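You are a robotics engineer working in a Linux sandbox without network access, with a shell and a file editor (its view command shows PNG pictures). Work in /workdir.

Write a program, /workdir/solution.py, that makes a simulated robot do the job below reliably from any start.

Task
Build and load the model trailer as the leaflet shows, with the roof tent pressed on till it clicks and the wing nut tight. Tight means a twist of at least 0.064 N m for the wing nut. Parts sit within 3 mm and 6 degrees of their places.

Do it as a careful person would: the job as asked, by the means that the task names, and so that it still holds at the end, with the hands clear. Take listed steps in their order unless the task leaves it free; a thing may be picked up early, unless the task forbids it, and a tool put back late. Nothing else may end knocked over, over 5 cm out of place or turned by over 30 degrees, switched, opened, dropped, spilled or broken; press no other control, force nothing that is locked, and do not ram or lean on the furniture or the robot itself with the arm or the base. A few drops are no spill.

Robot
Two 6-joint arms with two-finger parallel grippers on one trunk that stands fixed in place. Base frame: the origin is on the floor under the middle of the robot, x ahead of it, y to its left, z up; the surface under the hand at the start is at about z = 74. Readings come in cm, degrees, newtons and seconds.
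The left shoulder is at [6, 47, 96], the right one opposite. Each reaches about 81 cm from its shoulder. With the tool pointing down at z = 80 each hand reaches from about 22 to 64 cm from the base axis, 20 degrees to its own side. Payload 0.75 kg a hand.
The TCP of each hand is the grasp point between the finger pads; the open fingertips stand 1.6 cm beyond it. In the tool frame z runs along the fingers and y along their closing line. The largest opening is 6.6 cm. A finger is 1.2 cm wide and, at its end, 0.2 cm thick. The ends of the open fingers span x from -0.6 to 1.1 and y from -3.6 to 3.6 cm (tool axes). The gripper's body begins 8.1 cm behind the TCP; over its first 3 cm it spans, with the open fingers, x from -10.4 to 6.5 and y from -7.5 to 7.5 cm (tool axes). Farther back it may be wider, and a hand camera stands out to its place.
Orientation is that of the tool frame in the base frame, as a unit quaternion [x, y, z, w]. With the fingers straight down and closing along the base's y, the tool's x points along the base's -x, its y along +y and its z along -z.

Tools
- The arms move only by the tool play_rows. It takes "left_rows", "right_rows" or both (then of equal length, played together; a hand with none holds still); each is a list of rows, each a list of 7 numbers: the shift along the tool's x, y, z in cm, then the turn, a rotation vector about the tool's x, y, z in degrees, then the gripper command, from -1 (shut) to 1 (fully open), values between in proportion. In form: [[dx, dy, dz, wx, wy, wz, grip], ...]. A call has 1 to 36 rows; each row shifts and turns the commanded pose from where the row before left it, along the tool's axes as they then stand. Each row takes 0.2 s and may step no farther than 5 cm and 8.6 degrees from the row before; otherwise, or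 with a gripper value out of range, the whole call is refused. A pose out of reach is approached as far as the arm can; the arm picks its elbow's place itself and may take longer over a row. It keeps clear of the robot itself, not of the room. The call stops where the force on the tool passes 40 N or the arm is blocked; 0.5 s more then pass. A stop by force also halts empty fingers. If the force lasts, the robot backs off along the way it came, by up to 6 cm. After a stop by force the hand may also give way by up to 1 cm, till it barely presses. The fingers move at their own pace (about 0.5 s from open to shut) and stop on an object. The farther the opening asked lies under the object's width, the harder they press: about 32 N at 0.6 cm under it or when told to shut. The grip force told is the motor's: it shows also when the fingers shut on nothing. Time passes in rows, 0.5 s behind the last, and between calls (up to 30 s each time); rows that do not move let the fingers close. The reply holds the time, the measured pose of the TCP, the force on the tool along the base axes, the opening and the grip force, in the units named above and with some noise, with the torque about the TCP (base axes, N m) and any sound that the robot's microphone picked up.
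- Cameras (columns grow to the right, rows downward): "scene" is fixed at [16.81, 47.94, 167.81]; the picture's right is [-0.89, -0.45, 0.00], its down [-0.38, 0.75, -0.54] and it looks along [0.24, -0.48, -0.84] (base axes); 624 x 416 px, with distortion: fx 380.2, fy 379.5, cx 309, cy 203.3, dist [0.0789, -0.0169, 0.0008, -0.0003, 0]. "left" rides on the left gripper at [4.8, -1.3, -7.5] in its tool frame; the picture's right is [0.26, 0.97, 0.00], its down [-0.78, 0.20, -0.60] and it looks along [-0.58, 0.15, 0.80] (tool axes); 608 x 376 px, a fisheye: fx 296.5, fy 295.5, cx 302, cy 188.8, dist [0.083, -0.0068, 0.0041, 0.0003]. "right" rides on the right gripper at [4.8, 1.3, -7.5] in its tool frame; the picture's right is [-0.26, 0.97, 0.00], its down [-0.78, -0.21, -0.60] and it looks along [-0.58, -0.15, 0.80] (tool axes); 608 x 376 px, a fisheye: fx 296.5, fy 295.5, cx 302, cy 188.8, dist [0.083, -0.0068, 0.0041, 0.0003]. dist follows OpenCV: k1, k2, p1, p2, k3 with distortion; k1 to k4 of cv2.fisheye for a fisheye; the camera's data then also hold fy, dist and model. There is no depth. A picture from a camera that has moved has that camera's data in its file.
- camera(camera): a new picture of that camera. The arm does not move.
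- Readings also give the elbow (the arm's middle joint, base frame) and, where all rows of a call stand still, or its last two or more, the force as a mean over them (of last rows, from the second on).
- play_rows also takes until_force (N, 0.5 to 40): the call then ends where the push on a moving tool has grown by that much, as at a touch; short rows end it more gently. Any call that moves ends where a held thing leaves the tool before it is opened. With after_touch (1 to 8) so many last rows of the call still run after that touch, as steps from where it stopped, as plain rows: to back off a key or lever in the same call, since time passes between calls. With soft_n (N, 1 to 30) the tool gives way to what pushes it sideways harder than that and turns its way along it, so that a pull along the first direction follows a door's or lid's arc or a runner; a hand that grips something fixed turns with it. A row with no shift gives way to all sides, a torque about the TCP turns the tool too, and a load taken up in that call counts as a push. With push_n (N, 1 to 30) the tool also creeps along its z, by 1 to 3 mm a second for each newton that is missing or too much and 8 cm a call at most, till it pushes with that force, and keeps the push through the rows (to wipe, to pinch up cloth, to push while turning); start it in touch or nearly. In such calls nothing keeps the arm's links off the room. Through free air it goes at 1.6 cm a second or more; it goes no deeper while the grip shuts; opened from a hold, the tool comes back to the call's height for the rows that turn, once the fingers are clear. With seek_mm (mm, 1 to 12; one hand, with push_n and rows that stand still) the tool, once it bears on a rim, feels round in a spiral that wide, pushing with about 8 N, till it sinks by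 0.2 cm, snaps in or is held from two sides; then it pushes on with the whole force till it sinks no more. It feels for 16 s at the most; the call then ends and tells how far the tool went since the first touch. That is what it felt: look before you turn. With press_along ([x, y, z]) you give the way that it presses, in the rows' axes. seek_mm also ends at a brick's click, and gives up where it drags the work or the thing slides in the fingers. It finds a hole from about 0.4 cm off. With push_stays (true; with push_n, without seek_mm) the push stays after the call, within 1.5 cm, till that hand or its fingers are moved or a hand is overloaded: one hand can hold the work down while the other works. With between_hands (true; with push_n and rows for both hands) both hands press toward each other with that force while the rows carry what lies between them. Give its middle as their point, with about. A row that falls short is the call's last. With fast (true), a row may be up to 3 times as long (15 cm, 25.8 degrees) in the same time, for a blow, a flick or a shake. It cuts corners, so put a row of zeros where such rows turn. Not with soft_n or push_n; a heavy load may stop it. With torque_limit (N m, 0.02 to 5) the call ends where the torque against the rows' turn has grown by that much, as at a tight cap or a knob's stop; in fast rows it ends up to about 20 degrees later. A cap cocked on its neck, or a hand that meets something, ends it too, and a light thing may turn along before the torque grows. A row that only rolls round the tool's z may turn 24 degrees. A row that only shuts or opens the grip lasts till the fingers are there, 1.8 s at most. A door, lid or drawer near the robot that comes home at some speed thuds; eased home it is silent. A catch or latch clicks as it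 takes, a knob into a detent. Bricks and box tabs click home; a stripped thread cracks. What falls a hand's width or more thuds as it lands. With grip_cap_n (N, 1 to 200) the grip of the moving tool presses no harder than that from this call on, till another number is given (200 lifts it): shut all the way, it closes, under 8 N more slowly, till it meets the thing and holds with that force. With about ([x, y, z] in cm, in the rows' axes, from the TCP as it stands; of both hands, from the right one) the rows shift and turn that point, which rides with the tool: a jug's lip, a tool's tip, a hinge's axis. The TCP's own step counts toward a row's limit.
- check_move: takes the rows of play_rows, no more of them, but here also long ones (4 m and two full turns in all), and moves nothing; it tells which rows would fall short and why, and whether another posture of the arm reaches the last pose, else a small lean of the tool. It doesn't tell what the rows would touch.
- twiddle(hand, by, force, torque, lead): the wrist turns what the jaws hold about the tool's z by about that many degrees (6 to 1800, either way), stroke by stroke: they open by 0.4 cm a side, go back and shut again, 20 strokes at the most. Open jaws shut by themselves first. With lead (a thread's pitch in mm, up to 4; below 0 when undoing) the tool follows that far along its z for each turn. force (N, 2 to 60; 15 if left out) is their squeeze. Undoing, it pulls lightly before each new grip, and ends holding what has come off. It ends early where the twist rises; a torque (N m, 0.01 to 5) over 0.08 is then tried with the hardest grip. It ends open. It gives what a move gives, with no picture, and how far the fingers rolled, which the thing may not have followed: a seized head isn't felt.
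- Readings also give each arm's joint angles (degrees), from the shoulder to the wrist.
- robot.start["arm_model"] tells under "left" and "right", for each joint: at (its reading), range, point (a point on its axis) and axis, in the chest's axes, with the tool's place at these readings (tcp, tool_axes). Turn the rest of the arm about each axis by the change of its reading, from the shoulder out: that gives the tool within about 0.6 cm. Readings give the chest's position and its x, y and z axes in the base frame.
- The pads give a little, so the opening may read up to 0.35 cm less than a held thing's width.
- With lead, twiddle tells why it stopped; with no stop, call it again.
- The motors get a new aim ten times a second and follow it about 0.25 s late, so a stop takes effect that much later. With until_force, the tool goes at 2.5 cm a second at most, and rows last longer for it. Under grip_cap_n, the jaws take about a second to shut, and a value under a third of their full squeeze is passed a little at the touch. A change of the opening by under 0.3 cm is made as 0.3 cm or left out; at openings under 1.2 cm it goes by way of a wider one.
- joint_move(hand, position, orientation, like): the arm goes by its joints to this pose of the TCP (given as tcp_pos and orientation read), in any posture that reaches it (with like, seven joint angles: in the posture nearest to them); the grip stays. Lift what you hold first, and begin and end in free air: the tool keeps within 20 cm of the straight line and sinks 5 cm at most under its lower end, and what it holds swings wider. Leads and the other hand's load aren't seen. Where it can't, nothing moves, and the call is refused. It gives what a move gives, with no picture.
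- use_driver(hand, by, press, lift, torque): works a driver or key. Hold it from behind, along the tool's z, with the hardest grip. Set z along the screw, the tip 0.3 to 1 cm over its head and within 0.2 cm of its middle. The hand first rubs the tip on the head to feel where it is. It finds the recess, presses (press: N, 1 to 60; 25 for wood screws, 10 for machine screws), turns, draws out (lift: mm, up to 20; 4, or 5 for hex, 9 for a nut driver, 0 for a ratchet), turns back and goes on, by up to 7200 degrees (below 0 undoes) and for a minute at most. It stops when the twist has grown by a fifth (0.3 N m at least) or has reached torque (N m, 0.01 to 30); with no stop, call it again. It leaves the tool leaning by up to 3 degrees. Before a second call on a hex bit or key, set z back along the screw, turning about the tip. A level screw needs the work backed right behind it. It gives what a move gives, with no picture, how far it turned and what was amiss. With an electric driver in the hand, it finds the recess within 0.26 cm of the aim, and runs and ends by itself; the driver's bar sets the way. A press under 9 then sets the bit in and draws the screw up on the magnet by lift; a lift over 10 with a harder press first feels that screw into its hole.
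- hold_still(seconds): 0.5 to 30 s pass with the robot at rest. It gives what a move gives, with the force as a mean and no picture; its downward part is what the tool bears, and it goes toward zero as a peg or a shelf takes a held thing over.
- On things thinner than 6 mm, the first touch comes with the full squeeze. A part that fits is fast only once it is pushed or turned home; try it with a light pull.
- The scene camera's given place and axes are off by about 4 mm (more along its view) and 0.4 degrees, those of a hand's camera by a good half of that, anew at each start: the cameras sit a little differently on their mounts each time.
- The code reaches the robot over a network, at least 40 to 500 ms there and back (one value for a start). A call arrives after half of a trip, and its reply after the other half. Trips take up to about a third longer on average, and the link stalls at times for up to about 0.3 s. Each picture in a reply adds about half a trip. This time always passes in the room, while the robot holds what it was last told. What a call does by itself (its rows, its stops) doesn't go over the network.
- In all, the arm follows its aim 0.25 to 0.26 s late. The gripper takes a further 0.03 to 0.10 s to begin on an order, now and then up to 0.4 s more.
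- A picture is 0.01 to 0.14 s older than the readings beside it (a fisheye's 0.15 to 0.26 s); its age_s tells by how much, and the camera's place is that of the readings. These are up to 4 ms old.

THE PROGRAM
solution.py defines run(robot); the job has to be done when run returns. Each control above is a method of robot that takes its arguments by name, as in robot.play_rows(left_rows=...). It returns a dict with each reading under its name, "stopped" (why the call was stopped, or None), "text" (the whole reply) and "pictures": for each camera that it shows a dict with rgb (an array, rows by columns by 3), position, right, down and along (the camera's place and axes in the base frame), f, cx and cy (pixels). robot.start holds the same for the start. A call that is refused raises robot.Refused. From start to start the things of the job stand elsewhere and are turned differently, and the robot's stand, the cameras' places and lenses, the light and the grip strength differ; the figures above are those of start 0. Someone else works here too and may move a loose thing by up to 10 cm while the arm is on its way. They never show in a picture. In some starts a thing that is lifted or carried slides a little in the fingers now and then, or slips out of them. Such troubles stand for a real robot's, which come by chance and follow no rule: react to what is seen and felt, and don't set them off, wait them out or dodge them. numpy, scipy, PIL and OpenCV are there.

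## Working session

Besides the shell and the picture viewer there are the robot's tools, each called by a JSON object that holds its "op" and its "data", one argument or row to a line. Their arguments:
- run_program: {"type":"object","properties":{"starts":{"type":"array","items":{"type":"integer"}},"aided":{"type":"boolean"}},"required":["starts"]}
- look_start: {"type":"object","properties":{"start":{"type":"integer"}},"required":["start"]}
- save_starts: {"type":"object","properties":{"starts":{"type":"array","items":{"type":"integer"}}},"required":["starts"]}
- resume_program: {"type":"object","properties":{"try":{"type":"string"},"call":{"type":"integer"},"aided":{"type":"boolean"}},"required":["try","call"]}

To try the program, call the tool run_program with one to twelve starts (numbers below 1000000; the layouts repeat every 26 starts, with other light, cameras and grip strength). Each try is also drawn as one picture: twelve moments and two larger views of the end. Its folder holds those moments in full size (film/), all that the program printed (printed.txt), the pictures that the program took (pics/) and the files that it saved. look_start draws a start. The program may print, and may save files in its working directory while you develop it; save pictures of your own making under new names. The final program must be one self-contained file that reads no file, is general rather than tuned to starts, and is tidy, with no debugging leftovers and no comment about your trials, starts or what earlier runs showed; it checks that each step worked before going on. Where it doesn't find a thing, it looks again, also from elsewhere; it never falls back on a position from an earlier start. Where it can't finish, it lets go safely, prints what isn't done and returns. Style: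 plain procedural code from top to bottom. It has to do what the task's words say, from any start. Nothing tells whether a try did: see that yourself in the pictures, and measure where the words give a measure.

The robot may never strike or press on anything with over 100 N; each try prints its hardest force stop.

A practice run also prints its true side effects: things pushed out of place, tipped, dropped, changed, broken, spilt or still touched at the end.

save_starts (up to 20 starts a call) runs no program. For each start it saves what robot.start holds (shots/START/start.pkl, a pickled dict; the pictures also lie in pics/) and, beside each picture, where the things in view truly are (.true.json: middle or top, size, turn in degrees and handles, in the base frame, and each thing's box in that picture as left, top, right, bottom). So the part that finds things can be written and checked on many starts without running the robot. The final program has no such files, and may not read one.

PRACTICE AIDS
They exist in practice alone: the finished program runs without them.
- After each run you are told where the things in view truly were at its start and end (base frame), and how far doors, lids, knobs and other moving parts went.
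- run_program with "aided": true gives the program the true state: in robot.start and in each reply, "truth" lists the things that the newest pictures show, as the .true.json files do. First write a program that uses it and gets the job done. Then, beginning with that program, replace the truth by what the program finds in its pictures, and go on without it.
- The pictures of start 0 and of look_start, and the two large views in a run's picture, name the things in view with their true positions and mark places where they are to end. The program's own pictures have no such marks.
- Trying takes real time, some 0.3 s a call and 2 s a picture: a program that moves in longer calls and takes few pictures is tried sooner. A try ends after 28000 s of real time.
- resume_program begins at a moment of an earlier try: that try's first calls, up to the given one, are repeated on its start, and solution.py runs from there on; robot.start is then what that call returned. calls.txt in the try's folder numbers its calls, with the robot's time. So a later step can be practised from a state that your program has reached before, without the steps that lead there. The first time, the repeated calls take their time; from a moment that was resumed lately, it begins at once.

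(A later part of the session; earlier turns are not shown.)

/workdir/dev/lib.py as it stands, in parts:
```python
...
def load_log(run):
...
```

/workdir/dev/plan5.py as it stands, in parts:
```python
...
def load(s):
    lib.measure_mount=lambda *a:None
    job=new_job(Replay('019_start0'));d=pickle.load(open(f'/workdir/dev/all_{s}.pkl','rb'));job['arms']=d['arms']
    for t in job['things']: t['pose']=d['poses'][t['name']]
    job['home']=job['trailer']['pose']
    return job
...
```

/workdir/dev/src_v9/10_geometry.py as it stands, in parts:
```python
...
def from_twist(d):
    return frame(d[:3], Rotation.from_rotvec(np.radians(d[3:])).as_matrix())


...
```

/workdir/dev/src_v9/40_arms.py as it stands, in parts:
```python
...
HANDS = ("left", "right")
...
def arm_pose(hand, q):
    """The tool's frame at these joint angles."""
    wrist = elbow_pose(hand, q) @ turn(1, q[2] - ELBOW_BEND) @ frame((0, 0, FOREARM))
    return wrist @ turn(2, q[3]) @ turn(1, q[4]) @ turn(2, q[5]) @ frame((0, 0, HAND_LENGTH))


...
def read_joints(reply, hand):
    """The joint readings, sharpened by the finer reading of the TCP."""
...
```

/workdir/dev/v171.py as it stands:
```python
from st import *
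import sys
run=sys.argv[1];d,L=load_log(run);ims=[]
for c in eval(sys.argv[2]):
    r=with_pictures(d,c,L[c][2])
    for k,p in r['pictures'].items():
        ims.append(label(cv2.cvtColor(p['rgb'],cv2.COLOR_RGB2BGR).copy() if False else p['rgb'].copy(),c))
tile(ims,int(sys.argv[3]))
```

```bash
cd /workdir/dev; cat q.py; python3 q.py 033_start280 1294 1308; python3 q.py 033_start292 1480 1494; for s in 280 292; do echo == $s; awk '/CHECKPOINT 17 /,0' ../runs/033_start$s/trace.txt | grep -v "try \|comb " | cut -c1-150 | head -75; done
```

```text
from st import *
import sys
d,L=load_log(sys.argv[1])
for c in range(int(sys.argv[2]),int(sys.argv[3])):
    n,a,r=L[c][:3]
    if n=='camera': print(c,'camera',a); continue
    h='right' if 'right_rows' in a or a.get('hand')=='right' else 'left'
    rows=a.get(h+'_rows',[])
    print(c,n,h,len(rows),{k:v for k,v in a.items() if 'rows' not in k},np.round(np.sum(rows,0)[:6],1) if len(rows) else '',r[h+'_tcp_pos'],r[h+'_joint angles'],r[h+'_wrist_force'],r[h+'_gripper_width'],r['stopped'])
1294 play_rows right 3 {} [ 0.   0.1  0.1 -0.2  0.1 -0. ] [50.09, -6.0, 92.1] [37.9, 47.3, 0.0, 44.7, 15.6, 76.8, 126.4] [4.1, 3.4, 6.1] 5.08 None
1295 camera {'camera': 'right'}
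1296 play_rows right 3 {} [-0.2  0.   0.6  0.   0.   0. ] [50.09, -5.92, 92.09] [37.9, 47.0, 0.0, 45.3, 15.9, 76.0, 126.4] [8.1, 5.9, 10.1] 5.08 None
1297 play_rows right 3 {} [-0.1  0.   0.3  0.   0.   0. ] [50.09, -5.89, 92.08] [37.9, 46.9, 0.0, 45.6, 16.0, 75.7, 126.3] [0.8, 0.9, 10.7] 5.08 None
1298 play_rows right 3 {} [-0.1  0.   0.3  0.   0.   0. ] [50.14, -5.79, 92.05] [38.0, 46.9, 0.0, 45.6, 16.0, 75.4, 126.3] [2.8, 2.9, 13.7] 5.08 None
1299 play_rows right 3 {} [-0.1  0.   0.3  0.   0.   0. ] [50.09, -5.77, 91.96] [38.0, 46.8, 0.0, 46.1, 16.2, 75.0, 126.3] [4.0, 2.0, 15.9] 5.08 None
1300 play_rows right 3 {} [-0.1  0.   0.3  0.   0.   0. ] [50.1, -5.76, 91.95] [38.0, 46.5, 0.0, 46.7, 16.3, 74.4, 126.1] [2.2, 1.8, 17.3] 5.08 None
1301 play_rows right 3 {} [-0.1  0.   0.3  0.   0.   0. ] [50.12, -5.74, 91.94] [37.9, 46.4, 0.0, 47.0, 16.4, 74.1, 126.0] [-0.5, -1.8, 17.9] 5.08 None
1302 play_rows right 3 {} [-0.1  0.   0.3  0.   0.   0. ] [50.13, -5.71, 91.93] [37.9, 46.4, 0.0, 47.0, 16.5, 73.9, 126.0] [-5.9, -6.5, 19.1] 5.08 None
1303 play_rows right 2 {} [ 1.5  0.1 -3.1 -1.7  2.4 -0.2] [50.31, -5.78, 92.68] [37.7, 46.2, 0.0, 45.9, 16.5, 74.8, 125.9] [-1.2, -0.5, 0.9] 5.08 None
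1304 play_rows right 2 {} [0. 0. 0. 0. 0. 0.] [50.44, -5.71, 92.69] [37.7, 46.2, 0.0, 46.0, 16.5, 74.4, 125.8] [1.2, 1.4, 0.3] 6.48 None
1305 play_rows right 6 {} [ 0.7  0.4 -4.  -1.1  1.  -0.6] [50.42, -6.39, 94.95] [37.2, 44.6, 0.0, 44.7, 16.5, 77.2, 125.9] [3.4, 3.5, -2.9] 6.48 None
1306 play_rows right 4 {} [ 0.3 -0.1 -4.6  0.1 -0.  -0.3] [50.25, -8.04, 99.48] [35.8, 41.8, 0.0, 41.2, 16.6, 83.7, 126.2] [2.0, 2.1, -3.1] 6.48 None
1307 play_rows right 2 {} [0. 0. 0. 0. 0. 0.] [50.3, -8.03, 99.53] [35.8, 41.7, 0.0, 41.1, 16.6, 83.7, 126.2] [2.3, 2.2, -3.2] 6.48 None
1480 play_rows right 4 {} [-0.8 -0.   1.7  0.9 -1.   0.7] [55.3, -7.8, 92.07] [33.7, 49.5, 0.0, 41.8, 16.2, 71.0, 143.2] [3.8, 2.8, 4.5] 5.08 None
1481 camera {'camera': 'right'}
1482 play_rows right 3 {} [-0.2  0.   0.6  0.   0.   0. ] [55.36, -7.76, 92.05] [33.7, 49.2, 0.0, 42.3, 16.3, 70.3, 143.1] [9.1, 5.0, 9.2] 5.08 None
1483 play_rows right 3 {} [-0.1  0.   0.3  0.   0.   0. ] [55.38, -7.73, 92.05] [33.7, 49.0, 0.0, 42.9, 16.4, 69.7, 143.1] [3.0, 1.4, 8.9] 5.08 None
1484 play_rows right 3 {} [-0.1  0.   0.3  0.   0.   0. ] [55.44, -7.6, 92.04] [33.7, 49.0, 0.0, 43.0, 16.6, 69.1, 143.0] [7.7, 4.3, 12.8] 5.08 None
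1485 play_rows right 3 {} [-0.1  0.   0.3  0.   0.   0. ] [55.46, -7.56, 92.01] [33.8, 48.8, 0.0, 43.4, 16.6, 68.6, 143.0] [6.4, 3.5, 13.6] 5.08 None
1486 play_rows right 3 {} [-0.1  0.   0.3  0.   0.   0. ] [55.5, -7.5, 91.99] [33.8, 48.5, 0.0, 44.1, 16.7, 67.9, 142.7] [6.2, 4.1, 15.7] 5.08 None
1487 play_rows right 3 {} [-0.1  0.   0.3  0.   0.   0. ] [55.52, -7.46, 91.98] [33.8, 48.4, 0.0, 44.5, 16.8, 67.4, 142.6] [4.8, 3.2, 16.0] 5.08 None
1488 play_rows right 3 {} [-0.1  0.   0.3  0.   0.   0. ] [55.51, -7.45, 91.9] [33.8, 48.3, 0.0, 44.7, 17.0, 67.1, 142.5] [2.5, 1.1, 18.6] 5.08 None
1489 play_rows right 2 {} [ 1.9  0.  -3.2 -1.6  3.4 -0.5] [55.47, -7.48, 92.16] [33.8, 48.0, 0.0, 44.8, 16.9, 67.3, 142.6] [3.6, 2.2, -0.7] 5.08 None
1490 play_rows right 2 {} [0. 0. 0. 0. 0. 0.] [55.48, -7.44, 92.18] [33.8, 48.0, 0.0, 44.9, 17.0, 67.1, 142.6] [4.6, 2.9, 0.5] 6.49 None
1491 play_rows right 6 {} [ 0.3 -0.2 -3.3 -0.2  0.4 -0.2] [54.99, -8.41, 94.52] [33.2, 44.3, 0.0, 47.3, 17.0, 68.1, 142.3] [11.7, 8.1, -0.6] 6.49 None
1492 play_rows right 4 {} [ 0.5 -0.2 -4.7 -0.1  0.3 -0.4] [54.31, -10.0, 98.56] [32.1, 40.3, 0.0, 46.9, 17.2, 73.1, 142.1] [3.5, 1.8, -3.1] 6.49 None
1493 play_rows right 2 {} [0. 0. 0. 0. 0. 0.] [54.33, -10.0, 98.61] [32.1, 40.2, 0.0, 46.9, 17.2, 73.1, 142.1] [2.8, 2.4, -3.1] 6.49 None
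== 280
[1307] CHECKPOINT 17 time 2252.40 real 5090.79
[1307]   plan 2.93 [2, 0] 0
[1307] MOVE nut 1 left False 3.02 lean 0.68 0.00 [-0.   -0.1   2.11] [31.5  -0.09 73.87] 2252.40
[1310]    sight nut 1 0.84 50.58 [ 0.    0.13 -0.04  0.96  1.06  0.31]
[1313]    sight nut 1 0.89 62.70 [ 0.05 -0.03 -0.01 -0.14  0.05  0.01]
[1315]    in [-0.03  0.01  0.01 -0.08 -0.17  0.08]
[1316]    shut 2.88 3.02 33.00
[1319]    load nut 1 0.71 51.35 [ 0.    0.02 -0.03 -0.3   1.08  0.17]
[1321]    down [ 0.11  0.05  0.04  0.2  -0.33  0.1 ]
[1325]   plan 0.32 [0] 0
[1325] MOVE nut 1 right True 3.02 lean 0.00 0.00 [-0.   -0.1   2.11] [ 49.72 -14.91  91.41] 2293.00
[1328]    sight nut 1 0.72 48.92 [ 0.13 -0.11 -0.16 -0.02 -1.54  0.85]
[1331]    sight nut 1 0.75 58.38 [-0.02 -0.03  0.    0.06  0.05  0.21]
[1335]    in [-0.08 -0.16  0.24  0.32 -0.09  0.2 ]
[1336]    shut 2.84 3.02 32.70
[1340]    load nut 1 0.53 38.68 [-0.03 -0.07 -0.16  2.41  1.49 -1.06]
[1340]    trailer 0.63 813.19 [ 0.03 -0.37  0.08 -0.19 -0.26 -0.03]
[1340]     carrier 0.68 369.82 [-0.03  0.03 -0.03  0.34  0.13  0.  ]
[1344]    load nut 1 0.60 43.78 [-0.02 -0.03  0.01  0.91 -0.98 -0.29]
[1344]    trailer 0.62 819.91 [ 0.04 -0.07  0.07 -0.45 -0.44 -0.07]
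[1344]     carrier 0.70 367.26 [-0.02  0.03  0.    0.23  0.06 -0.07]
[1344]   over 1.23 [-0.13 -0.    0.97 -1.5   1.12  0.1 ]
[1349]   ready 1 0.01 [0.01 0.01 1.32 0.24 0.04 0.02]
[1350]   lowered 0.69 [-0.04  0.06  0.89  0.32  0.13  0.04] [2.6, 2.0, 2.7]
[1351]   lowered 0.30 [-0.07  0.08  0.52  0.35  0.17  0.07] [5.2, 4.0, 7.8]
[1352]    load nut 1 0.73 54.50 [ 0.02 -0.01 -0.08  1.14 -0.63 -0.07]
[1352]    trailer 0.60 771.10 [ 0.06  0.03 -0.02 -0.14 -0.02  0.04]
[1352]     carrier 0.69 360.18 [-0.01  0.03 -0.    0.07 -0.02  0.12]
[1352]   in? 0.05 0.61 [-0.01  0.05  0.61 -0.32  1.39 -0.06]
[1356]    trailer 0.59 530.58 [-0.11 -0.06 -0.07 -0.22  0.3  -0.05]
[1356]     carrier 0.82 327.17 [-0.03  0.07  0.07  0.22 -0.01 -0.04]
[1356]    sight nut 1 0.80 66.41 [-0.11 -0.01  0.01 -0.16  1.48 -0.69]
[1356]   stroke 0.80 [-0.01  0.02  0.44] -29.70 -0.01 2355.70
[1359]    regrip 2.88 [-0.02 -0.06  0.03 -0.04  0.08  0.24]
[1363]    trailer 0.59 572.16 [ 0.01 -0.18  0.    0.04  0.3  -0.26]
[1363]     carrier 0.80 323.41 [ 0.03  0.02 -0.01  0.07  0.01 -0.24]
[1363]    sight nut 1 0.76 61.43 [-0.07  0.18 -0.14 -0.25 -0.88 -0.21]
[1363]   stroke 0.76 [-0.06 -0.01  0.49] -30.00 0.05 2377.40
[1366]    regrip 2.88 [ 0.17 -0.07 -0.26  0.13 -0.08  0.21]
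[1370]    trailer 0.64 610.37 [-0.08 -0.07 -0.03  0.05 -0.15  0.48]
[1370]     carrier 0.78 318.69 [-0.   -0.02  0.01 -0.08 -0.01 -0.11]
[1370]    sight nut 1 0.70 56.62 [-0.06 -0.11 -0.04 -0.37  0.47  0.6 ]
[1370]   stroke 0.70 [-0.02  0.01  0.4 ] -29.70 0.01 2396.80
[1373]    regrip 2.88 [ 0.25  0.03  0.17 -0.09  0.48  0.15]
[1377]    trailer 0.61 622.10 [0.02 0.02 0.08 0.03 0.76 0.41]
[1377]     carrier 0.79 327.77 [ 0.04  0.01 -0.02  0.08 -0.07  0.01]
[1377]    sight nut 1 0.70 57.21 [-0.1  -0.05 -0.13  0.04 -1.35  0.1 ]
[1377]   stroke 0.70 [-0.11 -0.    0.42] -30.10 0.01 2418.90
[1380]    regrip 2.88 [-0.06  0.04  0.04  0.08 -0.03 -0.05]
[1384]    trailer 0.63 570.91 [ 0.05  0.09  0.01 -0.12 -0.1  -0.24]
[1384]     carrier 0.78 317.13 [ 0.03  0.02 -0.    0.11 -0.16 -0.08]
[1384]    sight nut 1 0.71 57.81 [-0.1   0.09 -0.09  0.34  1.09 -0.31]
[1384]   stroke 0.71 [-0.07  0.01  0.31] -29.70 0.04 2436.90
[1387]    regrip 2.88 [-0.17 -0.03  0.26  0.28 -0.27 -0.21]
[1391]    trailer 0.59 566.02 [-0.06 -0.03 -0.   -0.38  0.36  0.19]
[1391]     carrier 0.80 317.42 [ 0.03  0.05 -0.01  0.29 -0.1  -0.07]
[1391]    sight nut 1 0.73 59.54 [ 0.09  0.   -0.08 -0.38 -0.83 -0.14]
[1391]   stroke 0.73 [-0.12 -0.    0.33] -29.70 0.03 2457.40
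[1392]    regrip 2.88 [-0.05  0.01 -0.1   0.57 -0.62 -0.24]
[1396]    trailer 0.58 562.78 [-0.02 -0.05 -0.01 -0.3   0.07  0.11]
[1396]     carrier 0.77 313.17 [ 0.03  0.06  0.01  0.31 -0.12 -0.05]
[1396]    sight nut 1 0.76 61.39 [-0.09 -0.05 -0.17 -0.04  0.07 -0.24]
[1396]   stroke 0.76 [-0.11 -0.02  0.28] -30.00 -0.02 2474.40
[1399]    regrip 2.88 [-0.14  0.03  0.01  0.3  -0.41 -0.13]
[1403]    trailer 0.59 536.73 [-0.09 -0.09  0.01 -0.35  0.2   0.06]
[1403]     carrier 0.83 325.06 [ 0.02  0.05  0.01  0.29 -0.11 -0.05]
[1403]    sight nut 1 0.73 59.81 [ 0.12  0.05 -0.07 -0.4  -1.   -0.13]
[1403]   stroke 0.73 [-0.08  0.03  0.13] -30.00 0.01 2493.10
[1406]    regrip 2.88 [-0.01 -0.06 -0.06  0.25 -0.3   0.09]
[1410]    trailer 0.43 407.58 [ 0.02 -0.11  0.13 -0.27 -0.16 -0.12]
[1410]     carrier 0.42 172.14 [ 0.02  0.01  0.01  0.02  0.08 -0.35]
[1410]    sight nut 1 0.68 54.92 [ 0.11 -0.19 -0.14  2.3   0.35 -0.45]
[1410]   stroke 0.68 [ 0.04 -0.15  0.26] -29.70 0.01 2511.30
[1413]    regrip 2.89 [-0.24 -0.09 -0.03  0.35 -0.53 -0.18]
[1417]    trailer 0.43 393.68 [-0.01  0.   -0.15  0.68  0.32  0.22]
== 292
[1493] CHECKPOINT 17 time 2407.40 real 5416.48
[1493]   plan 3.22 [2, 0] 0
[1493] MOVE nut 1 left False 3.02 lean 0.14 0.00 [-0.   -0.1   2.11] [36.62  0.18 73.69] 2407.40
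[1496]    sight nut 1 0.76 46.54 [ 0.13  0.03 -0.08  1.82  1.23 -0.42]
[1499]    sight nut 1 0.78 54.35 [-0.03 -0.03 -0.    0.1  -0.08  0.42]
[1501]    in [-0.02  0.02 -0.01 -0.08  0.15  0.29]
[1502]    shut 2.89 3.02 29.90
[1505]    load nut 1 0.70 50.30 [-0.02  0.02 -0.08 -0.29 -1.72  0.33]
[1507]    down [ 0.1   0.05  0.03 -0.08 -0.35 -0.07]
[1511]   plan 0.62 [0] 0
[1511] MOVE nut 1 right True 3.02 lean 0.00 0.00 [0.   0.1  2.11] [ 52.03 -15.17  91.23] 2445.40
[1514]    sight nut 1 0.68 45.88 [ 0.04 -0.01 -0.15 -0.65 -0.73  1.36]
[1517]    sight nut 1 0.70 54.13 [-0.04  0.08  0.04 -0.26  0.33 -0.31]
[1519]    in [-0.02  0.06 -0.07 -0.11 -0.19  0.02]
[1520]    shut 2.89 3.02 30.20
[1523]    load nut 1 0.64 45.74 [ 0.03 -0.02 -0.15  0.34  1.3  -0.2 ]
[1523]    trailer 0.55 750.75 [ 0.15 -0.18  0.13 -0.13  0.3   0.21]
[1523]     carrier 0.65 388.94 [ 0.02 -0.01  0.02  0.07 -0.03 -0.  ]
[1526]    load nut 1 0.58 42.05 [ 0.    0.02  0.01 -0.94  0.05  0.14]
[1526]    trailer 0.56 744.85 [-0.08 -0.05 -0.13  0.36  0.23 -0.22]
[1526]     carrier 0.70 397.17 [ 0.04  0.04  0.06  0.08 -0.22  0.01]
[1526]   over 1.23 [0.14 0.06 0.93 0.22 1.38 0.14]
[1540]   ready 4 0.11 [-0.09  0.05  0.65  0.21  0.41 -0.03]
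[1541]   lowered 0.69 [ 0.01 -0.    0.59  0.04  0.14 -0.14] [3.3, 2.5, -2.5]
[1542]   lowered 0.30 [ 0.09 -0.01  0.52 -0.06 -0.04 -0.12] [13.4, 8.7, 2.3]
[1543]    load nut 1 0.68 48.63 [ 0.02  0.    0.   -1.55  0.64  0.3 ]
[1543]    trailer 0.55 739.48 [-0.01  0.05  0.02  0.01  0.28 -0.06]
[1543]     carrier 0.66 373.73 [ 0.03  0.06  0.07  0.23 -0.18 -0.04]
[1543]   in? 0.03 0.44 [ 0.02  0.02  0.44 -0.73  1.78 -0.29]
[1548]    trailer 0.36 433.61 [-0.09 -0.16 -0.18 -1.23  0.55 -0.01]
[1548]    sight nut 1 0.66 53.49 [-0.06  0.37 -0.08 -1.15  0.27  0.38]
[1548]   stroke 0.66 [ 0.02 -0.37  0.52] -30.30 -0.03 2509.20
[1551]    regrip 2.89 [ 0.05 -0.04  0.02  0.17 -0.15 -0.14]
[1555]    trailer 0.36 418.79 [-0.18 -0.16 -0.05 -0.75  0.74  0.71]
[1555]    sight nut 1 0.63 48.87 [ 0.08 -0.55 -0.13  2.07  0.55  3.71]
[1555]   stroke 0.63 [ 0.03 -0.55  0.47] -29.80 0.02 2528.40
[1559]    trailer 0.43 699.62 [-0.07 -0.35 -0.26 -0.3   0.71  0.27]
[1559]     carrier 0.47 330.55 [ 0.07 -0.24  0.08  0.06 -0.09 -0.39]
[1559]   seated? 1 0.59 0.63 [ 0.02 -0.26  0.52  2.23 -1.46 -3.37]
[1561]    trailer 0.48 592.77 [-0.2  -0.46 -0.11 -0.78  0.71 -0.17]
[1561]     carrier 0.57 314.09 [ 0.07  0.03  0.05  0.03  0.15 -0.47]
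[1561]   seated? 2 0.63 0.66 [-0.02 -0.14  0.42  4.16 -0.6  -1.58]
[1563]    trailer 0.45 669.32 [ 0.24 -0.48  0.06  0.19 -1.43 -1.21]
[1563]     carrier 0.62 414.35 [ 0.03  0.12  0.09  0.69 -0.31 -0.16]
[1563]   seated? 3 0.53 0.49 [-0.02 -0.14  0.42  4.16 -0.6  -1.58]
[1565]    trailer 0.38 558.53 [ 0.1  -0.14 -0.18 -1.25  0.02  0.05]
[1570]    trailer 0.36 448.60 [-0.11 -0.33 -0.18 -1.08  0.29  0.17]
[1570]    sight nut 1 0.64 51.92 [ 0.03 -0.56  0.02  1.29  0.21 -3.6 ]
[1570]   stroke 0.64 [ 0.01 -0.56  0.49] -33.40 0.00 2559.50
[1574]    trailer 0.41 682.83 [-0.07 -0.5  -0.06 -0.38  0.9  -0.2 ]
[1574]     carrier 0.47 344.38 [ 0.02 -0.14  0.05 -0.07 -0.1  -0.12]
[1574]   seated? 1 0.60 0.61 [-0.   -0.17  0.49  1.97 -1.1   0.26]
[1576]    trailer 0.43 511.32 [-0.2  -0.04 -0.08 -0.56  0.6   0.18]
[1576]     carrier 0.47 247.95 [ 0.08 -0.02  0.07 -0.01  0.1  -0.47]
[1576]   seated? 2 0.45 0.50 [ 0.07 -0.47  0.04  4.13 -0.    0.96]
[1578]    trailer 0.47 695.06 [ 0.29 -0.43 -0.04  0.03 -1.53 -0.89]
[1578]     carrier 0.59 381.87 [ 0.04  0.06  0.17  0.81 -0.39 -0.43]
[1578]   seated? 3 0.43 0.51 [ 0.13 -0.01  0.42  2.42  2.38  1.23]
[1580]    trailer 0.38 554.10 [ 0.09 -0.12 -0.24 -1.31  0.26  0.04]
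[1580]   NOT SEATED nut 1
[1585]    trailer 0.36 438.48 [-0.08 -0.29 -0.14 -0.87  0.54  0.02]
[1585]    sight nut 1 0.60 48.79 [ 0.08 -0.51  0.02  0.99 -0.33 -1.71]
[1585]   stroke 0.60 [ 0.04 -0.52  0.44] -31.30 0.00 2589.80
[1589]    trailer 0.48 732.71 [ 0.13 -0.55  0.38  0.53 -0.08 -1.04]
[1589]     carrier 0.61 414.00 [ 0.01  0.1   0.06  0.54 -0.11 -0.12]
[1589]   seated? 1 0.66 0.69 [ 0.03 -0.    0.36  2.09  0.4   2.41]
[1591]    trailer 0.45 540.40 [-0.21 -0.06 -0.08 -0.58  0.57  0.15]
[1591]     carrier 0.47 251.48 [ 0.08 -0.02  0.06 -0.01  0.12 -0.46]
[1591]   seated? 2 0.45 0.48 [ 0.03 -0.    0.36  2.09  0.4   2.41]
[1593]    trailer 0.44 658.54 [ 0.09 -0.54  0.09 -0.14 -0.43 -1.1 ]
[1593]     carrier 0.57 397.01 [ 0.05  0.15  0.1   0.94 -0.39 -0.07]
[1593]   seated? 3 0.53 0.56 [ 0.03 -0.    0.36  2.09  0.4   2.41]
[1595]    trailer 0.40 597.20 [ 0.12 -0.17 -0.11 -0.9   0.38  0.08]
[1595]     carrier 0.44 277.80 [ 0.04  0.07  0.06  0.35 -0.1  -0.13]
[1595]   seated? 4 0.46 0.49 [ 0.03 -0.    0.36  2.09  0.4   2.41]
```

```bash
cd /workdir/dev; python3 q.py 033_start280 1396 1425; python3 q.py 033_start292 1538 1556; awk '/CHECKPOINT 17 /,0' ../runs/033_start280/trace.txt | grep -v "try \|comb " | cut -c1-150 | tail -n +75; python3 v171.py 033_start280 "[1403,1410,1417]" 3; cp ../v/a.png ../v/b.png; python3 v171.py 033_start292 "[1543,1548,1559,1561]" 2
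```

```text
1396 camera {'camera': 'right'}
1397 play_rows right 3 {} [ 0.1 -0.   1.  -1.   1.2  0.2] [49.86, -14.25, 93.91] [35.5, 41.2, 0.0, 50.4, 3.3, 87.0, -30.0] [-10.3, -6.7, -2.4] 5.18 None
1398 play_rows right 3 {} [ 0.  -0.2  0.   0.3  0.1  0.1] [50.09, -14.21, 93.87] [35.5, 41.2, 0.0, 50.4, 3.1, 86.4, -29.9] [0.3, -0.5, 1.0] 5.18 None
1399 play_rows right 2 {} [0. 0. 0. 0. 0. 0.] [50.09, -14.22, 93.85] [35.5, 41.2, 0.0, 50.4, 3.1, 86.4, -29.9] [-5.4, -3.8, -0.1] 2.88 None
1400 play_rows right 30 {'torque_limit': 0.06} [  0.    0.    0.   -0.    0.  179.9] [50.03, -14.22, 93.79] [35.5, 41.4, 0.0, 50.2, 3.1, 86.8, 149.8] [2.8, 3.4, 4.4] 2.88 None
1401 play_rows right 2 {} [0. 0. 0. 0. 0. 0.] [50.06, -14.35, 93.81] [35.4, 41.4, 0.0, 50.2, 3.1, 86.9, 149.9] [-7.5, -6.0, -2.5] 5.18 None
1402 play_rows right 23 {} [   0.    0.    0.   -0.    0. -180.] [50.01, -14.43, 93.54] [35.4, 41.6, 0.0, 50.2, 3.1, 87.0, -30.0] [-1.4, -0.9, 0.1] 5.18 None
1403 camera {'camera': 'right'}
1404 play_rows right 3 {} [-0.1  0.  -1.2  0.6 -1.  -0.1] [50.14, -14.44, 93.7] [35.4, 41.4, 0.0, 50.3, 2.9, 86.7, -30.0] [12.0, 8.7, -0.1] 5.18 None
1405 play_rows right 3 {} [-0.1  0.  -0.  -0.1 -0.2  0. ] [50.13, -14.41, 93.74] [35.4, 41.2, 0.0, 50.6, 3.0, 86.5, -30.0] [2.8, 2.2, -2.3] 5.18 None
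1406 play_rows right 2 {} [0. 0. 0. 0. 0. 0.] [50.09, -14.37, 93.79] [35.4, 41.2, 0.0, 50.6, 3.1, 86.5, -30.0] [3.6, 2.8, 0.0] 2.88 None
1407 play_rows right 31 {'torque_limit': 0.06} [  0.   0.   0.  -0.   0. 180.] [50.13, -14.29, 94.23] [35.3, 40.9, 0.0, 50.2, 3.4, 86.6, 149.6] [3.2, 3.0, -1.2] 2.88 None
1408 play_rows right 2 {} [0. 0. 0. 0. 0. 0.] [50.16, -14.33, 94.25] [35.3, 40.9, 0.0, 50.2, 3.3, 86.6, 149.8] [5.0, 2.9, -0.5] 5.18 None
1409 play_rows right 23 {} [   0.    0.    0.    0.   -0. -180.] [50.17, -14.36, 94.53] [35.3, 40.8, 0.0, 49.8, 3.2, 87.1, -29.7] [0.8, 1.0, 0.6] 5.18 None
1410 camera {'camera': 'right'}
1411 play_rows right 3 {} [ 0.4  0.1  1.2 -0.7  2.  -0.1] [50.01, -14.64, 94.03] [35.3, 41.2, 0.0, 50.1, 2.7, 87.6, -30.1] [-3.4, -3.8, 0.3] 5.18 None
1412 play_rows right 3 {} [-0.4 -0.1 -0.3  0.3 -1.  -0. ] [50.27, -14.45, 94.02] [35.3, 41.4, 0.0, 49.8, 2.8, 87.0, -30.1] [-9.7, -7.1, -1.9] 5.18 None
1413 play_rows right 2 {} [0. 0. 0. 0. 0. 0.] [50.25, -14.33, 94.04] [35.4, 41.4, 0.0, 49.7, 2.8, 86.9, -30.1] [1.7, 1.5, 3.8] 2.89 None
1414 play_rows right 31 {'torque_limit': 0.06} [  0.    0.    0.    0.   -0.  180.1] [50.05, -14.17, 93.99] [35.5, 41.5, 0.0, 49.7, 3.4, 87.1, 149.7] [2.4, 1.7, 4.4] 2.88 None
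1415 play_rows right 2 {} [0. 0. 0. 0. 0. 0.] [50.12, -14.21, 93.98] [35.5, 41.4, 0.0, 49.8, 3.1, 86.9, 150.0] [1.1, 0.3, 0.6] 5.18 None
1416 play_rows right 23 {} [   0.    0.    0.   -0.    0. -180.] [50.2, -14.29, 94.1] [35.4, 41.7, 0.0, 49.1, 3.0, 87.5, -29.9] [-5.0, -2.0, 0.0] 5.18 None
1417 camera {'camera': 'right'}
1418 play_rows right 3 {} [ 0.4 -0.1 -0.9 -0.3 -1.   0.7] [50.22, -14.74, 93.73] [34.8, 41.4, 0.0, 50.3, 3.7, 87.0, -30.1] [12.3, 9.6, 1.0] 5.18 None
1419 play_rows right 3 {} [-0.   0.1 -0.1  0.3  0.   0.1] [50.16, -14.84, 93.78] [34.8, 41.0, 0.0, 51.0, 3.6, 86.8, -29.6] [9.6, 6.0, 0.3] 5.18 None
1420 play_rows right 2 {} [0. 0. 0. 0. 0. 0.] [50.14, -14.81, 93.79] [34.8, 40.9, 0.0, 51.1, 3.5, 86.7, -29.5] [12.3, 7.5, 0.3] 2.88 None
1421 play_rows right 30 {'torque_limit': 0.06} [  0.    0.    0.   -0.    0.  179.5] [50.03, -14.7, 94.28] [34.9, 40.1, 0.0, 51.6, 3.8, 86.1, 148.9] [5.2, 3.2, 0.3] 2.89 None
1422 play_rows right 2 {} [0. 0. 0. 0. 0. 0.] [50.06, -14.73, 94.3] [34.9, 40.1, 0.0, 51.6, 3.7, 86.1, 149.3] [0.1, 0.7, -0.2] 5.18 None
1423 play_rows right 23 {} [   0.    0.    0.   -0.    0. -180.] [49.97, -14.82, 94.25] [34.9, 40.0, 0.0, 51.9, 3.6, 86.3, -30.2] [-2.7, -2.0, -2.4] 5.18 None
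1424 camera {'camera': 'right'}
1538 play_rows right 3 {} [ 0.   0.1  0.9 -0.8 -1.   0.1] [51.98, -15.39, 94.78] [32.4, 46.9, 0.0, 38.4, 5.9, 95.0, -140.7] [3.5, 2.3, 1.3] 2.89 None
1539 play_rows right 3 {} [ 0.   0.1  0.7 -0.2 -0.2  0.1] [51.98, -15.33, 94.4] [32.4, 47.0, 0.0, 38.9, 5.9, 94.5, -140.7] [3.0, 0.8, 2.5] 2.89 None
1540 play_rows right 3 {} [ 0.1  0.2  0.  -0.1 -0.1  0.2] [51.93, -15.47, 93.97] [32.4, 47.1, 0.0, 39.6, 5.7, 94.2, -140.6] [4.6, 4.2, 1.6] 2.89 None
1541 play_rows right 3 {} [ 0.  -0.2 -1.2  1.2  1.3 -0.1] [51.99, -15.39, 93.91] [32.4, 47.0, 0.0, 39.8, 5.8, 93.7, -140.5] [3.3, 2.5, -2.5] 2.89 None
1542 play_rows right 3 {} [ 0.   0.   0.4  0.   0.  -0.1] [52.0, -15.32, 93.84] [32.5, 46.9, 0.0, 40.1, 5.9, 93.3, -140.5] [13.4, 8.7, 2.3] 2.89 None
1543 camera {'camera': 'right'}
1544 play_rows right 36 {} [  0.    0.    0.    0.   -0.  282.6] [52.18, -15.47, 94.5] [32.2, 46.1, 0.0, 40.3, 5.8, 93.0, 141.6] [0.8, 1.1, -1.8] 2.89 None
1545 play_rows right 1 {} [0.  0.  0.  0.  0.  7.9] [52.19, -15.47, 94.43] [32.3, 46.1, 0.0, 40.5, 5.8, 92.8, 149.4] [11.2, 6.1, 2.0] 2.89 None
1546 play_rows right 2 {} [0. 0. 0. 0. 0. 0.] [52.13, -15.5, 94.56] [32.3, 46.0, 0.0, 40.3, 5.8, 93.2, 149.5] [-6.6, -3.5, -3.0] 5.19 None
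1547 play_rows right 23 {} [   0.    0.    0.   -0.   -0. -180.] [52.12, -15.44, 94.6] [32.2, 46.0, 0.0, 40.3, 6.0, 93.2, -30.3] [4.1, 2.0, 1.2] 5.19 None
1548 camera {'camera': 'right'}
1549 play_rows right 3 {} [ 0.  -0.  -0.6  1.5  0.  -0.4] [52.18, -15.53, 94.35] [32.5, 45.9, 0.0, 40.9, 4.9, 92.6, -30.4] [13.4, 8.7, 2.3] 5.19 None
1550 play_rows right 2 {} [ 0.   0.   0.1 -0.   0.2 -0. ] [52.11, -15.6, 94.16] [32.5, 45.6, 0.0, 42.0, 4.8, 91.9, -30.4] [14.6, 9.1, 2.3] 5.19 None
1551 play_rows right 2 {} [0. 0. 0. 0. 0. 0.] [52.1, -15.6, 94.19] [32.6, 45.5, 0.0, 42.0, 4.7, 91.9, -30.6] [5.2, 3.3, 0.6] 2.89 None
1552 play_rows right 31 {'torque_limit': 0.06} [  0.    0.    0.    0.   -0.  180.6] [51.98, -15.49, 94.45] [32.8, 45.3, 0.0, 41.8, 4.6, 92.2, 150.0] [-3.9, -1.1, -3.3] 2.89 None
1553 play_rows right 2 {} [0. 0. 0. 0. 0. 0.] [52.01, -15.49, 94.72] [32.8, 45.3, 0.0, 41.3, 4.6, 92.6, 150.4] [8.5, 5.4, 1.1] 5.19 None
1554 play_rows right 23 {} [   0.    0.    0.   -0.    0. -180.] [52.05, -15.48, 94.63] [32.8, 45.2, 0.0, 41.7, 4.6, 92.1, -29.8] [1.5, 1.1, -0.6] 5.19 None
1555 camera {'camera': 'right'}
[1417]    trailer 0.43 393.68 [-0.01  0.   -0.15  0.68  0.32  0.22]
[1417]     carrier 0.38 155.33 [ 0.02 -0.03  0.05  0.04 -0.12 -0.02]
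[1417]    sight nut 1 0.75 60.28 [-0.24  0.4  -0.12 -0.95  0.66 -0.98]
[1417]   stroke 0.75 [-0.02 -0.34  0.31] -29.90 0.03 2531.90
[1420]    regrip 2.88 [ 0.06 -0.03  0.06  0.01  0.12  0.3 ]
[1424]    trailer 0.41 397.37 [ 0.02 -0.04  0.2   0.44 -0.21 -0.26]
[1424]     carrier 0.44 180.57 [ 0.08 -0.02 -0.01  0.11  0.11 -0.55]
[1424]    sight nut 1 0.71 56.97 [ 0.03 -0.31 -0.12  2.72 -0.15 -1.16]
[1424]   stroke 0.71 [-0.06 -0.18  0.32] -30.20 0.02 2554.30
[1427]    regrip 2.88 [ 0.12  0.06 -0.13 -0.4   0.1  -0.11]
[1428] NOTE play_rows ['stopped in row 13 (right hand): the torque grew by the amount asked; the commanded pose is now the measured one']
[1429]   twist 0.02 2.89 41.80
[1430]   twist 0.10 2.89 43.10
[1431]   twist 0.14 2.89 44.70
[1432]   twist 0.11 2.89 45.80
[1433]   twist 0.11 2.89 47.50
[1434]   twist 0.12 2.89 49.20
[1435]   twist 0.10 2.89 50.40
[1436]   twist 0.12 2.89 51.80
[1437]   twist 0.11 2.89 53.70
[1438]   twist 0.23 2.89 54.00
[1443]    trailer 0.44 448.78 [ 0.11 -0.1  -0.34 -0.89 -0.4  -1.2 ]
[1443]     carrier 0.52 253.88 [ 0.02  0.06  0.09  0.1  -0.25  0.07]
[1443]   seated? 1 0.66 0 False
[1445]    trailer 0.57 630.99 [-0.12  0.1  -0.1  -0.23 -0.48 -0.26]
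[1445]     carrier 0.57 282.66 [ 0.   -0.01  0.02 -0.19 -0.   -0.2 ]
[1445]   seated? 2 0.69 0 False
[1448]    trailer 0.50 966.76 [-0.01  0.25  0.23 -0.08 -0.3  -0.22]
[1448]     carrier 0.62 272.97 [ 0.02  0.01  0.    0.03 -0.05  0.05]
[1450]    trailer 0.49 975.90 [-0.12  0.33  0.06  0.07  0.37 -0.14]
[1450]     carrier 0.74 245.29 [ 0.01  0.02  0.01  0.11 -0.09  0.04]
[1452]    trailer 0.56 724.17 [-0.13  0.16  0.08  0.19  0.6  -0.19]
[1452]     carrier 0.70 240.51 [-0.01 -0.03  0.02  0.07 -0.05  0.02]
[1455]    trailer 0.47 594.97 [-0.08  0.09  0.25  0.82  0.31 -0.46]
[1455]     carrier 0.00 0.00 [0. 0. 0. 0. 0. 0.]
[1457]    trailer 0.46 635.98 [-0.13  0.18  0.14  0.07  0.34 -0.22]
[1457]     carrier 0.63 15.10 [-0.01  0.    0.   -0.    0.    0.12]
[1459]    trailer 0.46 678.77 [ 0.06  0.08  0.02  0.17  0.14 -0.57]
[1459]     carrier 0.64 37.16 [0.06 0.   0.   0.01 0.   0.18]
[1459]   inspected mudguard 1 0 0.00 0
[1459]   inspected mudguard 2 2 0.81 0
[1459]   inspected can 1 3 0.82 0
[1459]   inspected can 2 3 0.78 0
[1459]   inspected bottle 1 3 0.80 0
[1459] CHECKPOINT 18 time 2629.50 real 5606.57
```

```bash
cd /workdir/dev; cat st.py | head -30; grep -n "def trailer_model" -A32 ../src/25_models.py; cat > z2.py <<'EOF'
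from st import *
import glob, pickle, os
for run in sorted(glob.glob('/workdir/runs/03[23]_*')):
    name=os.path.basename(run)
    d,L=load_log(name)
    cks=sorted(int(p.split('_')[-1][:-4]) for p in glob.glob(run+'/ck_*.pkl'))
    cks=[(c,pickle.load(open(f'{run}/ck_{c}.pkl','rb'))) for c in cks]
    cks=[(c,k) for c,k in cks if k['label']==16]
    if not cks: continue
    c0,k=cks[0]
    aim={h:k['arms'][h]['aim'] for h in HANDS}
    out=[];tent=None;prev=None
    for c in range(c0+1,len(L)):
        n,a,r=L[c][:3]
        if n!='play_rows': continue
        h='right' if 'right_rows' in a else 'left'
        rows=np.array(a[h+'_rows'])
        a0=aim[h]
        for row in rows: aim[h]=aim[h]@from_twist(row[:6])
        if r['stopped']:
            for hh in HANDS: aim[hh]=arm_pose(hh,read_joints(r,hh))
        z=r[h+'_tcp_pos'][2]
        if prev is not None:
            z0=prev[h+'_tcp_pos'][2]
            w=r[h+'_gripper_width']
            if abs(rows[:,5].sum())>100 and np.abs(rows[:,:5]).max()<1e-3 and not r['stopped']:
                out.append(f"{'G' if w<3.5 else 'o'}{a0[2,3]-z0:.1f}>{z-z0:+.1f}")
            if len(rows)==2 and 4.8<w<5.3 and prev[h+'_wrist_force'][2]>15 and tent is None:
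                tent=f"tent aim{aim[h][2,3]-z0:+.2f} rise{z-z0:+.2f} F{r[h+'_wrist_force'][2]}"
        prev=r
    print(name[4:],tent,' '.join(out[:16]))
EOF
python3 z2.py
```

```text
from lib import *
def job_at(run,call=10**9):
    """job at the last checkpoint <= call, with later sightings"""
    d,L=load_log(run)
    n=max(k for k in (int(p.split('_')[-1][:-4]) for p in _g.glob(d+'/ck_*.pkl')) if k<=call)
    kept=pickle.load(open(f'{d}/ck_{n}.pkl','rb'))
    global measure_mount
    import lib
    old=lib.measure_mount;lib.measure_mount=lambda *a:None
    class R: start=L[0][2]
    job=lib.new_job(R);lib.measure_mount=old
    poses=kept.pop('poses');job.update(kept)
    for p in job['lenses'].values(): p['rgb']=np.zeros((376,608,3),np.uint8)
    for a in job['arms'].values(): a.setdefault('posts',[])
    for t in job['things']: t['pose'],t['seat']=poses[t['name']]
    if call>n and _o.path.exists(d+'/fits.pkl'):
        with open(d+'/fits.pkl','rb') as f:
            while True:
                try: fit=pickle.load(f)
                except EOFError: break
                if n<fit['call']<=call:
                    for t in job['things']: t['pose'],t['seat']=fit['things'][t['name']]
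    return job
import glob as _g, os as _o
def thing(job,name): return next(t for t in job['things'] if t['name']==name)
def top(job,out='/workdir/v/a.png',extra=()):
    h=height_map(job)[0];im=cv2.applyColorMap(np.clip((h-73.5)*22,0,255).astype(np.uint8),cv2.COLORMAP_TURBO)
    for pts,c in extra:
        for p in pts: cv2.circle(im,tuple(np.round((p[1::-1]-MAP_CORNER[::-1])/CELL).astype(int)),1,c,-1)
    im=im[50:750,150:1350][::-1,::-1].copy()
18:def trailer_model():
19-    """The origin is the middle of the deck's top; y points to the hitch."""
20-    high, tray, bracket, tray_x, hitch_x, bracket_y = 0.5, -0.6, -1.8, 4.4, 0.68, 0.68
21-    solids = [slab(6.2, 10.0, -1.2, 0), block(-tray_x, tray_x, 10, 16.6, -1.2, tray),
22-              block(-hitch_x, hitch_x, 20.1, 22.25, -1.6, -0.3, 0.14)]
23-    solids += pocket(0, 5.6, 0, 2.8, 2.1, high) + pocket(0, 0, 0, 2.7, 2.0, high)
24-    solids += pocket(0, -5.6, 0, 2.9, 1.7, high)
25-    cup_y, cup_z = 15.0, 0.05
26-    marks = [circle_mark(0, cup_y, cup_z, 1.17), circle_mark(0, cup_y, cup_z, 1.45)]
27-    screens = [lathe(0, 18.6, [(0.35, -6.2), (0.35, 0.9)], 6), lathe(0, 21.7, [(0.4, -0.5), (0.4, 0.7)], 6)]
28-    screens += [slab(0.75, 0.75, -6.2, -5.9) + (x, y, 0) for x, y in ((0, 18.6), (-4.4, -8.5), (4.4, -8.5))]
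29-    for s in SIDES:
30-        solids += pocket(s * 2.7, 12.7, tray, 0.8, 1.7, 0.48)
31-        solids.append(strut((s * 3.4, 16.6), (s * 0.65, 20.2), 0.7, -1.4, -1.0))
32-        for y in (3.3, -5.3):
33-            solids.append(block(s * 6, s * 9.4, y - bracket_y, y + bracket_y, -2.3, bracket))
34-            solids.append(peg(s * 8.0, y, bracket, 1.06, 0.22))
35-        marks += [circle_mark(s * x, t * y, 0, 0.33) for t in SIDES for x, y in ((5.6, 9.4), (3.0, 9.4), (5.6, 5.5))]
36-        screens.append(lathe(0, 0, [(2.85, -1.1), (2.85, 1.1)], 12)[:, ::-1] + (s * 7.9, -1, -3.4))
37-    return solids, marks, screens
38-
39-
40-def board_model():
41-    """The board with its holders, and the leaflet behind it. The origin is the middle of the board's top."""
42-    solids, marks, wide, high = [slab(*BOARD_HALF, -BOARD_THICK, 0)], [], 0.8, 1.25
43-    for x, y, half in ((-12.5, -10.05, 6.37), (-12.5, 10.97, 6.37), (-13.0, -27.55, 3.88), (-8.0, -27.55, 3.88),
44-                       (-3.0, -25.53, 6.49), (1.8, -25.53, 6.49)):
45-        solids.append(block(x - wide, x + wide, y - half, y + half, 0, high))
46-        marks += [circle_mark(x, y + s * (half - 0.88), high, 0.32) for s in SIDES]
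47-    solids += [block(6.0, 15.0, y - 0.5, y + 0.5, 0, 1.0) for y in (-34.55, -23.53)]
48-    leaflet = [block(21.5 + 0.3 * z, 42, -31, 17, z, z + 4) for z in range(-1, 30, 4)]
49-    return solids, marks, leaflet
50-
start182 tent aim-0.07 rise+0.04 F4.4 G-0.8>-0.0 o-0.5>-0.1 G0.6>+0.1 o0.5>+0.1 G-0.3>-0.0 o-0.3>-0.0 G-0.3>-0.0 o-0.3>-0.0 G-0.2>-0.0 o-0.2>-0.0 G-0.1>+0.0 o-0.2>-0.0 G0.7>+0.2 o0.5>+0.0 G-0.6>-0.0 o-0.5>-0.1
start183 tent aim+0.51 rise+0.11 F-2.4 G-0.6>-0.1 o-0.4>-0.3 G-0.0>+0.0 o-0.0>-0.0 G1.0>+0.1 o0.9>+0.0 G0.9>+0.0 o0.9>+0.1 G-0.4>-0.0 o-0.3>-0.2 G0.0>+0.0 o0.0>+0.1 G0.0>-0.0 o0.1>-0.0 G1.0>+0.1 o0.9>+0.2
start184 tent aim+0.70 rise+0.02 F0.3 G-0.6>-0.1 o-0.4>-0.3 G-0.1>+0.0 o-0.1>-0.1 G1.1>+0.2 o0.9>+0.0 G0.0>+0.0 o-0.0>+0.0 G-0.1>-0.0 o-0.1>-0.0 G0.7>+0.0 o0.7>+0.0 G0.7>+0.1 o0.6>-0.0 G-0.0>+0.0 o-0.1>-0.0
start185 tent aim+0.04 rise+0.04 F4.2 G-1.1>-0.1 o-0.9>-0.5 G-0.5>+0.0 o-0.5>-0.3 G-0.2>+0.1 o-0.3>+0.0 G0.5>+0.2 o0.2>-0.0 G0.0>+0.0 o-0.0>+0.1 G-0.5>+0.0 o-0.5>-0.1 G0.4>+0.1 o0.3>+0.1 G-0.6>+0.0 o-0.6>-0.1
start186 tent aim+0.47 rise+0.02 F4.2 G-0.8>-0.1 o-0.6>-0.2 G-0.0>+0.1 o-0.1>+0.0 G0.8>+0.1 o0.7>+0.2 G-0.7>-0.0 o-0.6>-0.2 G-0.3>+0.0 o-0.3>-0.0 G-0.3>-0.0 o-0.2>+0.0 G0.8>+0.1 o0.6>+0.1 G-0.2>+0.0 o-0.3>-0.0
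start187 tent aim+0.82 rise+0.08 F-4.3 
start188 tent aim+0.44 rise+0.02 F-0.1 G0.2>+0.0 o0.2>+0.1 G-0.5>-0.0 o-0.4>-0.1 G1.3>+0.4 o1.0>+0.5 G-0.5>-0.1 o-0.4>-0.1 G-0.5>-0.1 o-0.3>+0.0 G-0.3>+0.0 o-0.4>-0.1 G1.2>+0.6 o0.6>-0.0 G-0.5>-0.1 o-0.4>+0.1
start189 tent aim+0.11 rise-0.01 F4.6 G-0.8>-0.1 o-0.6>-0.3 G0.5>+0.1 o0.4>+0.1 G-0.6>-0.0 o-0.6>-0.2 G0.8>+0.2 o0.6>+0.2 G0.2>+0.0 o0.2>+0.0 G-0.2>-0.0 o-0.2>-0.0 G0.5>+0.1 o0.4>+0.0 G-0.3>-0.1 o-0.3>-0.0
start190 tent aim+0.43 rise+0.03 F1.5 G-0.7>-0.2 o-0.5>-0.3 G0.9>+0.1 o0.8>+0.2 G-0.3>-0.1 o-0.2>-0.2 G0.9>+0.3 o0.6>+0.0 G0.8>+0.0 o0.8>+0.1 G0.4>+0.0 o0.4>-0.1 G-0.2>-0.0 o-0.2>-0.2 G1.1>+0.3 o0.8>+0.2
start191 tent aim+0.42 rise+0.02 F-0.1 G-0.7>-0.1 o-0.4>-0.0 G1.1>+0.3 o0.7>+0.1 G0.9>+0.1 o0.8>+0.2 G0.4>+0.0 o0.5>+0.1 G0.0>+0.0 o0.0>-0.2 G-0.2>+0.0 o-0.2>-0.0 G-0.2>-0.0 o-0.1>+0.2 G-0.1>-0.0 o-0.1>+0.0
start192 tent aim+0.47 rise+0.05 F0.8 G-0.6>-0.1 o-0.4>-0.2 G0.9>+0.2 o0.7>+0.1 G0.7>+0.0 o0.6>+0.2 G-0.5>-0.0 o-0.5>-0.1 G-0.3>-0.0 o-0.3>-0.0 G-0.3>-0.1 o-0.2>-0.1 G0.0>+0.0 o-0.0>+0.2 G0.6>+0.1 o0.4>+0.0
start193 tent aim+0.67 rise+0.16 F-0.9 G-0.4>-0.1 o-0.3>-0.3 G-0.0>+0.0 o-0.0>-0.1 G1.2>+0.1 o1.0>+0.1 G-0.3>-0.0 o0.0>-0.0 G0.0>-0.0 o0.1>+0.1 G1.0>+0.0 o1.0>+0.1 G0.7>-0.0 o0.7>+0.2 G0.0>+0.0 o0.0>+0.0
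start265 tent aim+0.55 rise+0.18 F-3.0 G0.5>+0.4 o0.2>-0.1 G0.2>-0.0 o0.4>+0.1 G-0.0>-0.2 o0.2>+0.3 G0.8>-0.1 o0.8>+0.3 G1.2>+0.2 o0.9>+0.2 G-0.2>-0.0 o-0.2>-0.0 G0.8>+0.2 o0.8>+0.5 G-0.5>-0.1 o-0.4>-0.2
start266 tent aim+0.60 rise+0.07 F0.1 G0.7>+0.3 o0.0>-0.1 G0.5>+0.4 o0.5>+0.2 G1.0>+0.0 o0.8>+0.1 G-0.6>-0.1 o-0.3>-0.2 G-0.3>-0.1 o-0.2>+0.1 G1.1>+0.5 o0.5>+0.1 G-0.5>-0.0 o-0.3>+0.0 G1.2>+0.3 o0.8>+0.1
start276 tent aim+0.74 rise+0.05 F-3.2 G-0.7>-0.2 o-0.3>-0.2 G-0.2>-0.0 o-0.3>-0.1 G0.8>+0.1 o0.6>+0.0 G0.3>+0.0 o0.3>+0.0 G0.2>-0.0 o0.2>+0.0 G0.9>+0.0 o0.8>+0.1 G-0.2>-0.0 o-0.2>-0.0 G-0.2>-0.0 o-0.1>-0.1
start278 tent aim+0.49 rise+0.08 F1.7 G0.6>+0.1 o0.4>-0.1 G-0.1>-0.0 o-0.1>-0.0 G-0.1>-0.1 o0.0>+0.0 G-0.0>-0.0 o0.1>+0.0 G0.9>+0.1 o0.9>+0.2 G-0.3>-0.1 o-0.2>-0.1 G0.1>+0.1 o0.0>+0.1 G0.9>+0.1 o0.8>+0.0
start280 tent aim+0.96 rise+0.75 F0.9 G-0.5>-0.2 o-0.2>-0.1 G1.3>+0.2 o1.1>-0.0 G-0.2>-0.1 o-0.1>-0.1 G1.3>+0.5 o0.7>-0.1 G-0.1>-0.0 o-0.0>-0.2 G1.2>+0.1 o1.1>+0.2 G0.8>+0.1 o0.7>+0.1 G-0.0>-0.1 o0.0>-0.3
start281 tent aim+0.67 rise+0.03 F0.2 G-0.4>-0.1 o-0.3>-0.3 G1.2>+0.1 o1.0>+0.1 G1.0>-0.0 o1.0>+0.3 G-0.3>-0.0 o-0.2>-0.2 G0.0>-0.1 o0.2>+0.1 G0.1>-0.1 o0.3>+0.1 G0.9>+0.0 o0.8>+0.0 G-0.0>-0.0 o-0.0>-0.1
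start283 tent aim+0.17 rise+0.02 F-0.5 G-0.9>-0.0 o-0.7>-0.3 G0.6>+0.1 o0.5>+0.1 G-0.5>-0.0 o-0.4>-0.0 G-0.3>+0.0 o-0.3>+0.0 G-0.4>-0.0 o-0.4>-0.1 G-0.3>-0.0 o-0.2>-0.0 G0.8>+0.2 o0.6>+0.2 G0.1>+0.1 o0.0>+0.0
start291 tent aim-0.13 rise+0.02 F3.5 G0.7>+0.6 o0.0>-0.2 G-0.4>-0.0 o-0.3>-0.4 G0.7>+0.3 o0.3>+0.2 G-0.5>-0.1 o-0.2>+0.1 G-0.1>-0.1 o-0.0>+0.3 G-0.0>+0.0 o-0.0>+0.3 G-0.0>+0.3 o-0.3>-0.2 G-0.4>-0.1 o-0.4>+0.0
start292 tent aim+0.99 rise+0.26 F-0.7 G1.1>+0.7 o0.4>+0.0 G1.2>+0.3 o0.7>-0.1
start298 tent aim+0.23 rise+0.06 F-1.6 G-0.5>-0.0 o-0.3>-0.2 G0.9>+0.0 o0.9>+0.3 G-0.2>-0.0 o-0.2>+0.0 G0.9>+0.1 o0.8>+0.1 G-0.1>-0.0 o-0.0>+0.0 G-0.1>-0.0 o-0.1>-0.3 G0.2>+0.1 o0.1>-0.1 G1.1>+0.2 o0.8>+0.0
start301 tent aim+1.03 rise+0.08 F-2.6 G-0.2>-0.0 o-0.0>-0.1 G1.3>+0.2 o1.1>+0.2 G0.7>-0.0 o0.8>+0.4 G-0.1>-0.0 o-0.0>-0.3 G1.1>-0.0 o1.1>+0.3 G-0.1>-0.0 o0.1>+0.0 G1.3>+0.3 o1.0>+0.3 G-0.1>-0.1 o0.0>+0.0
```

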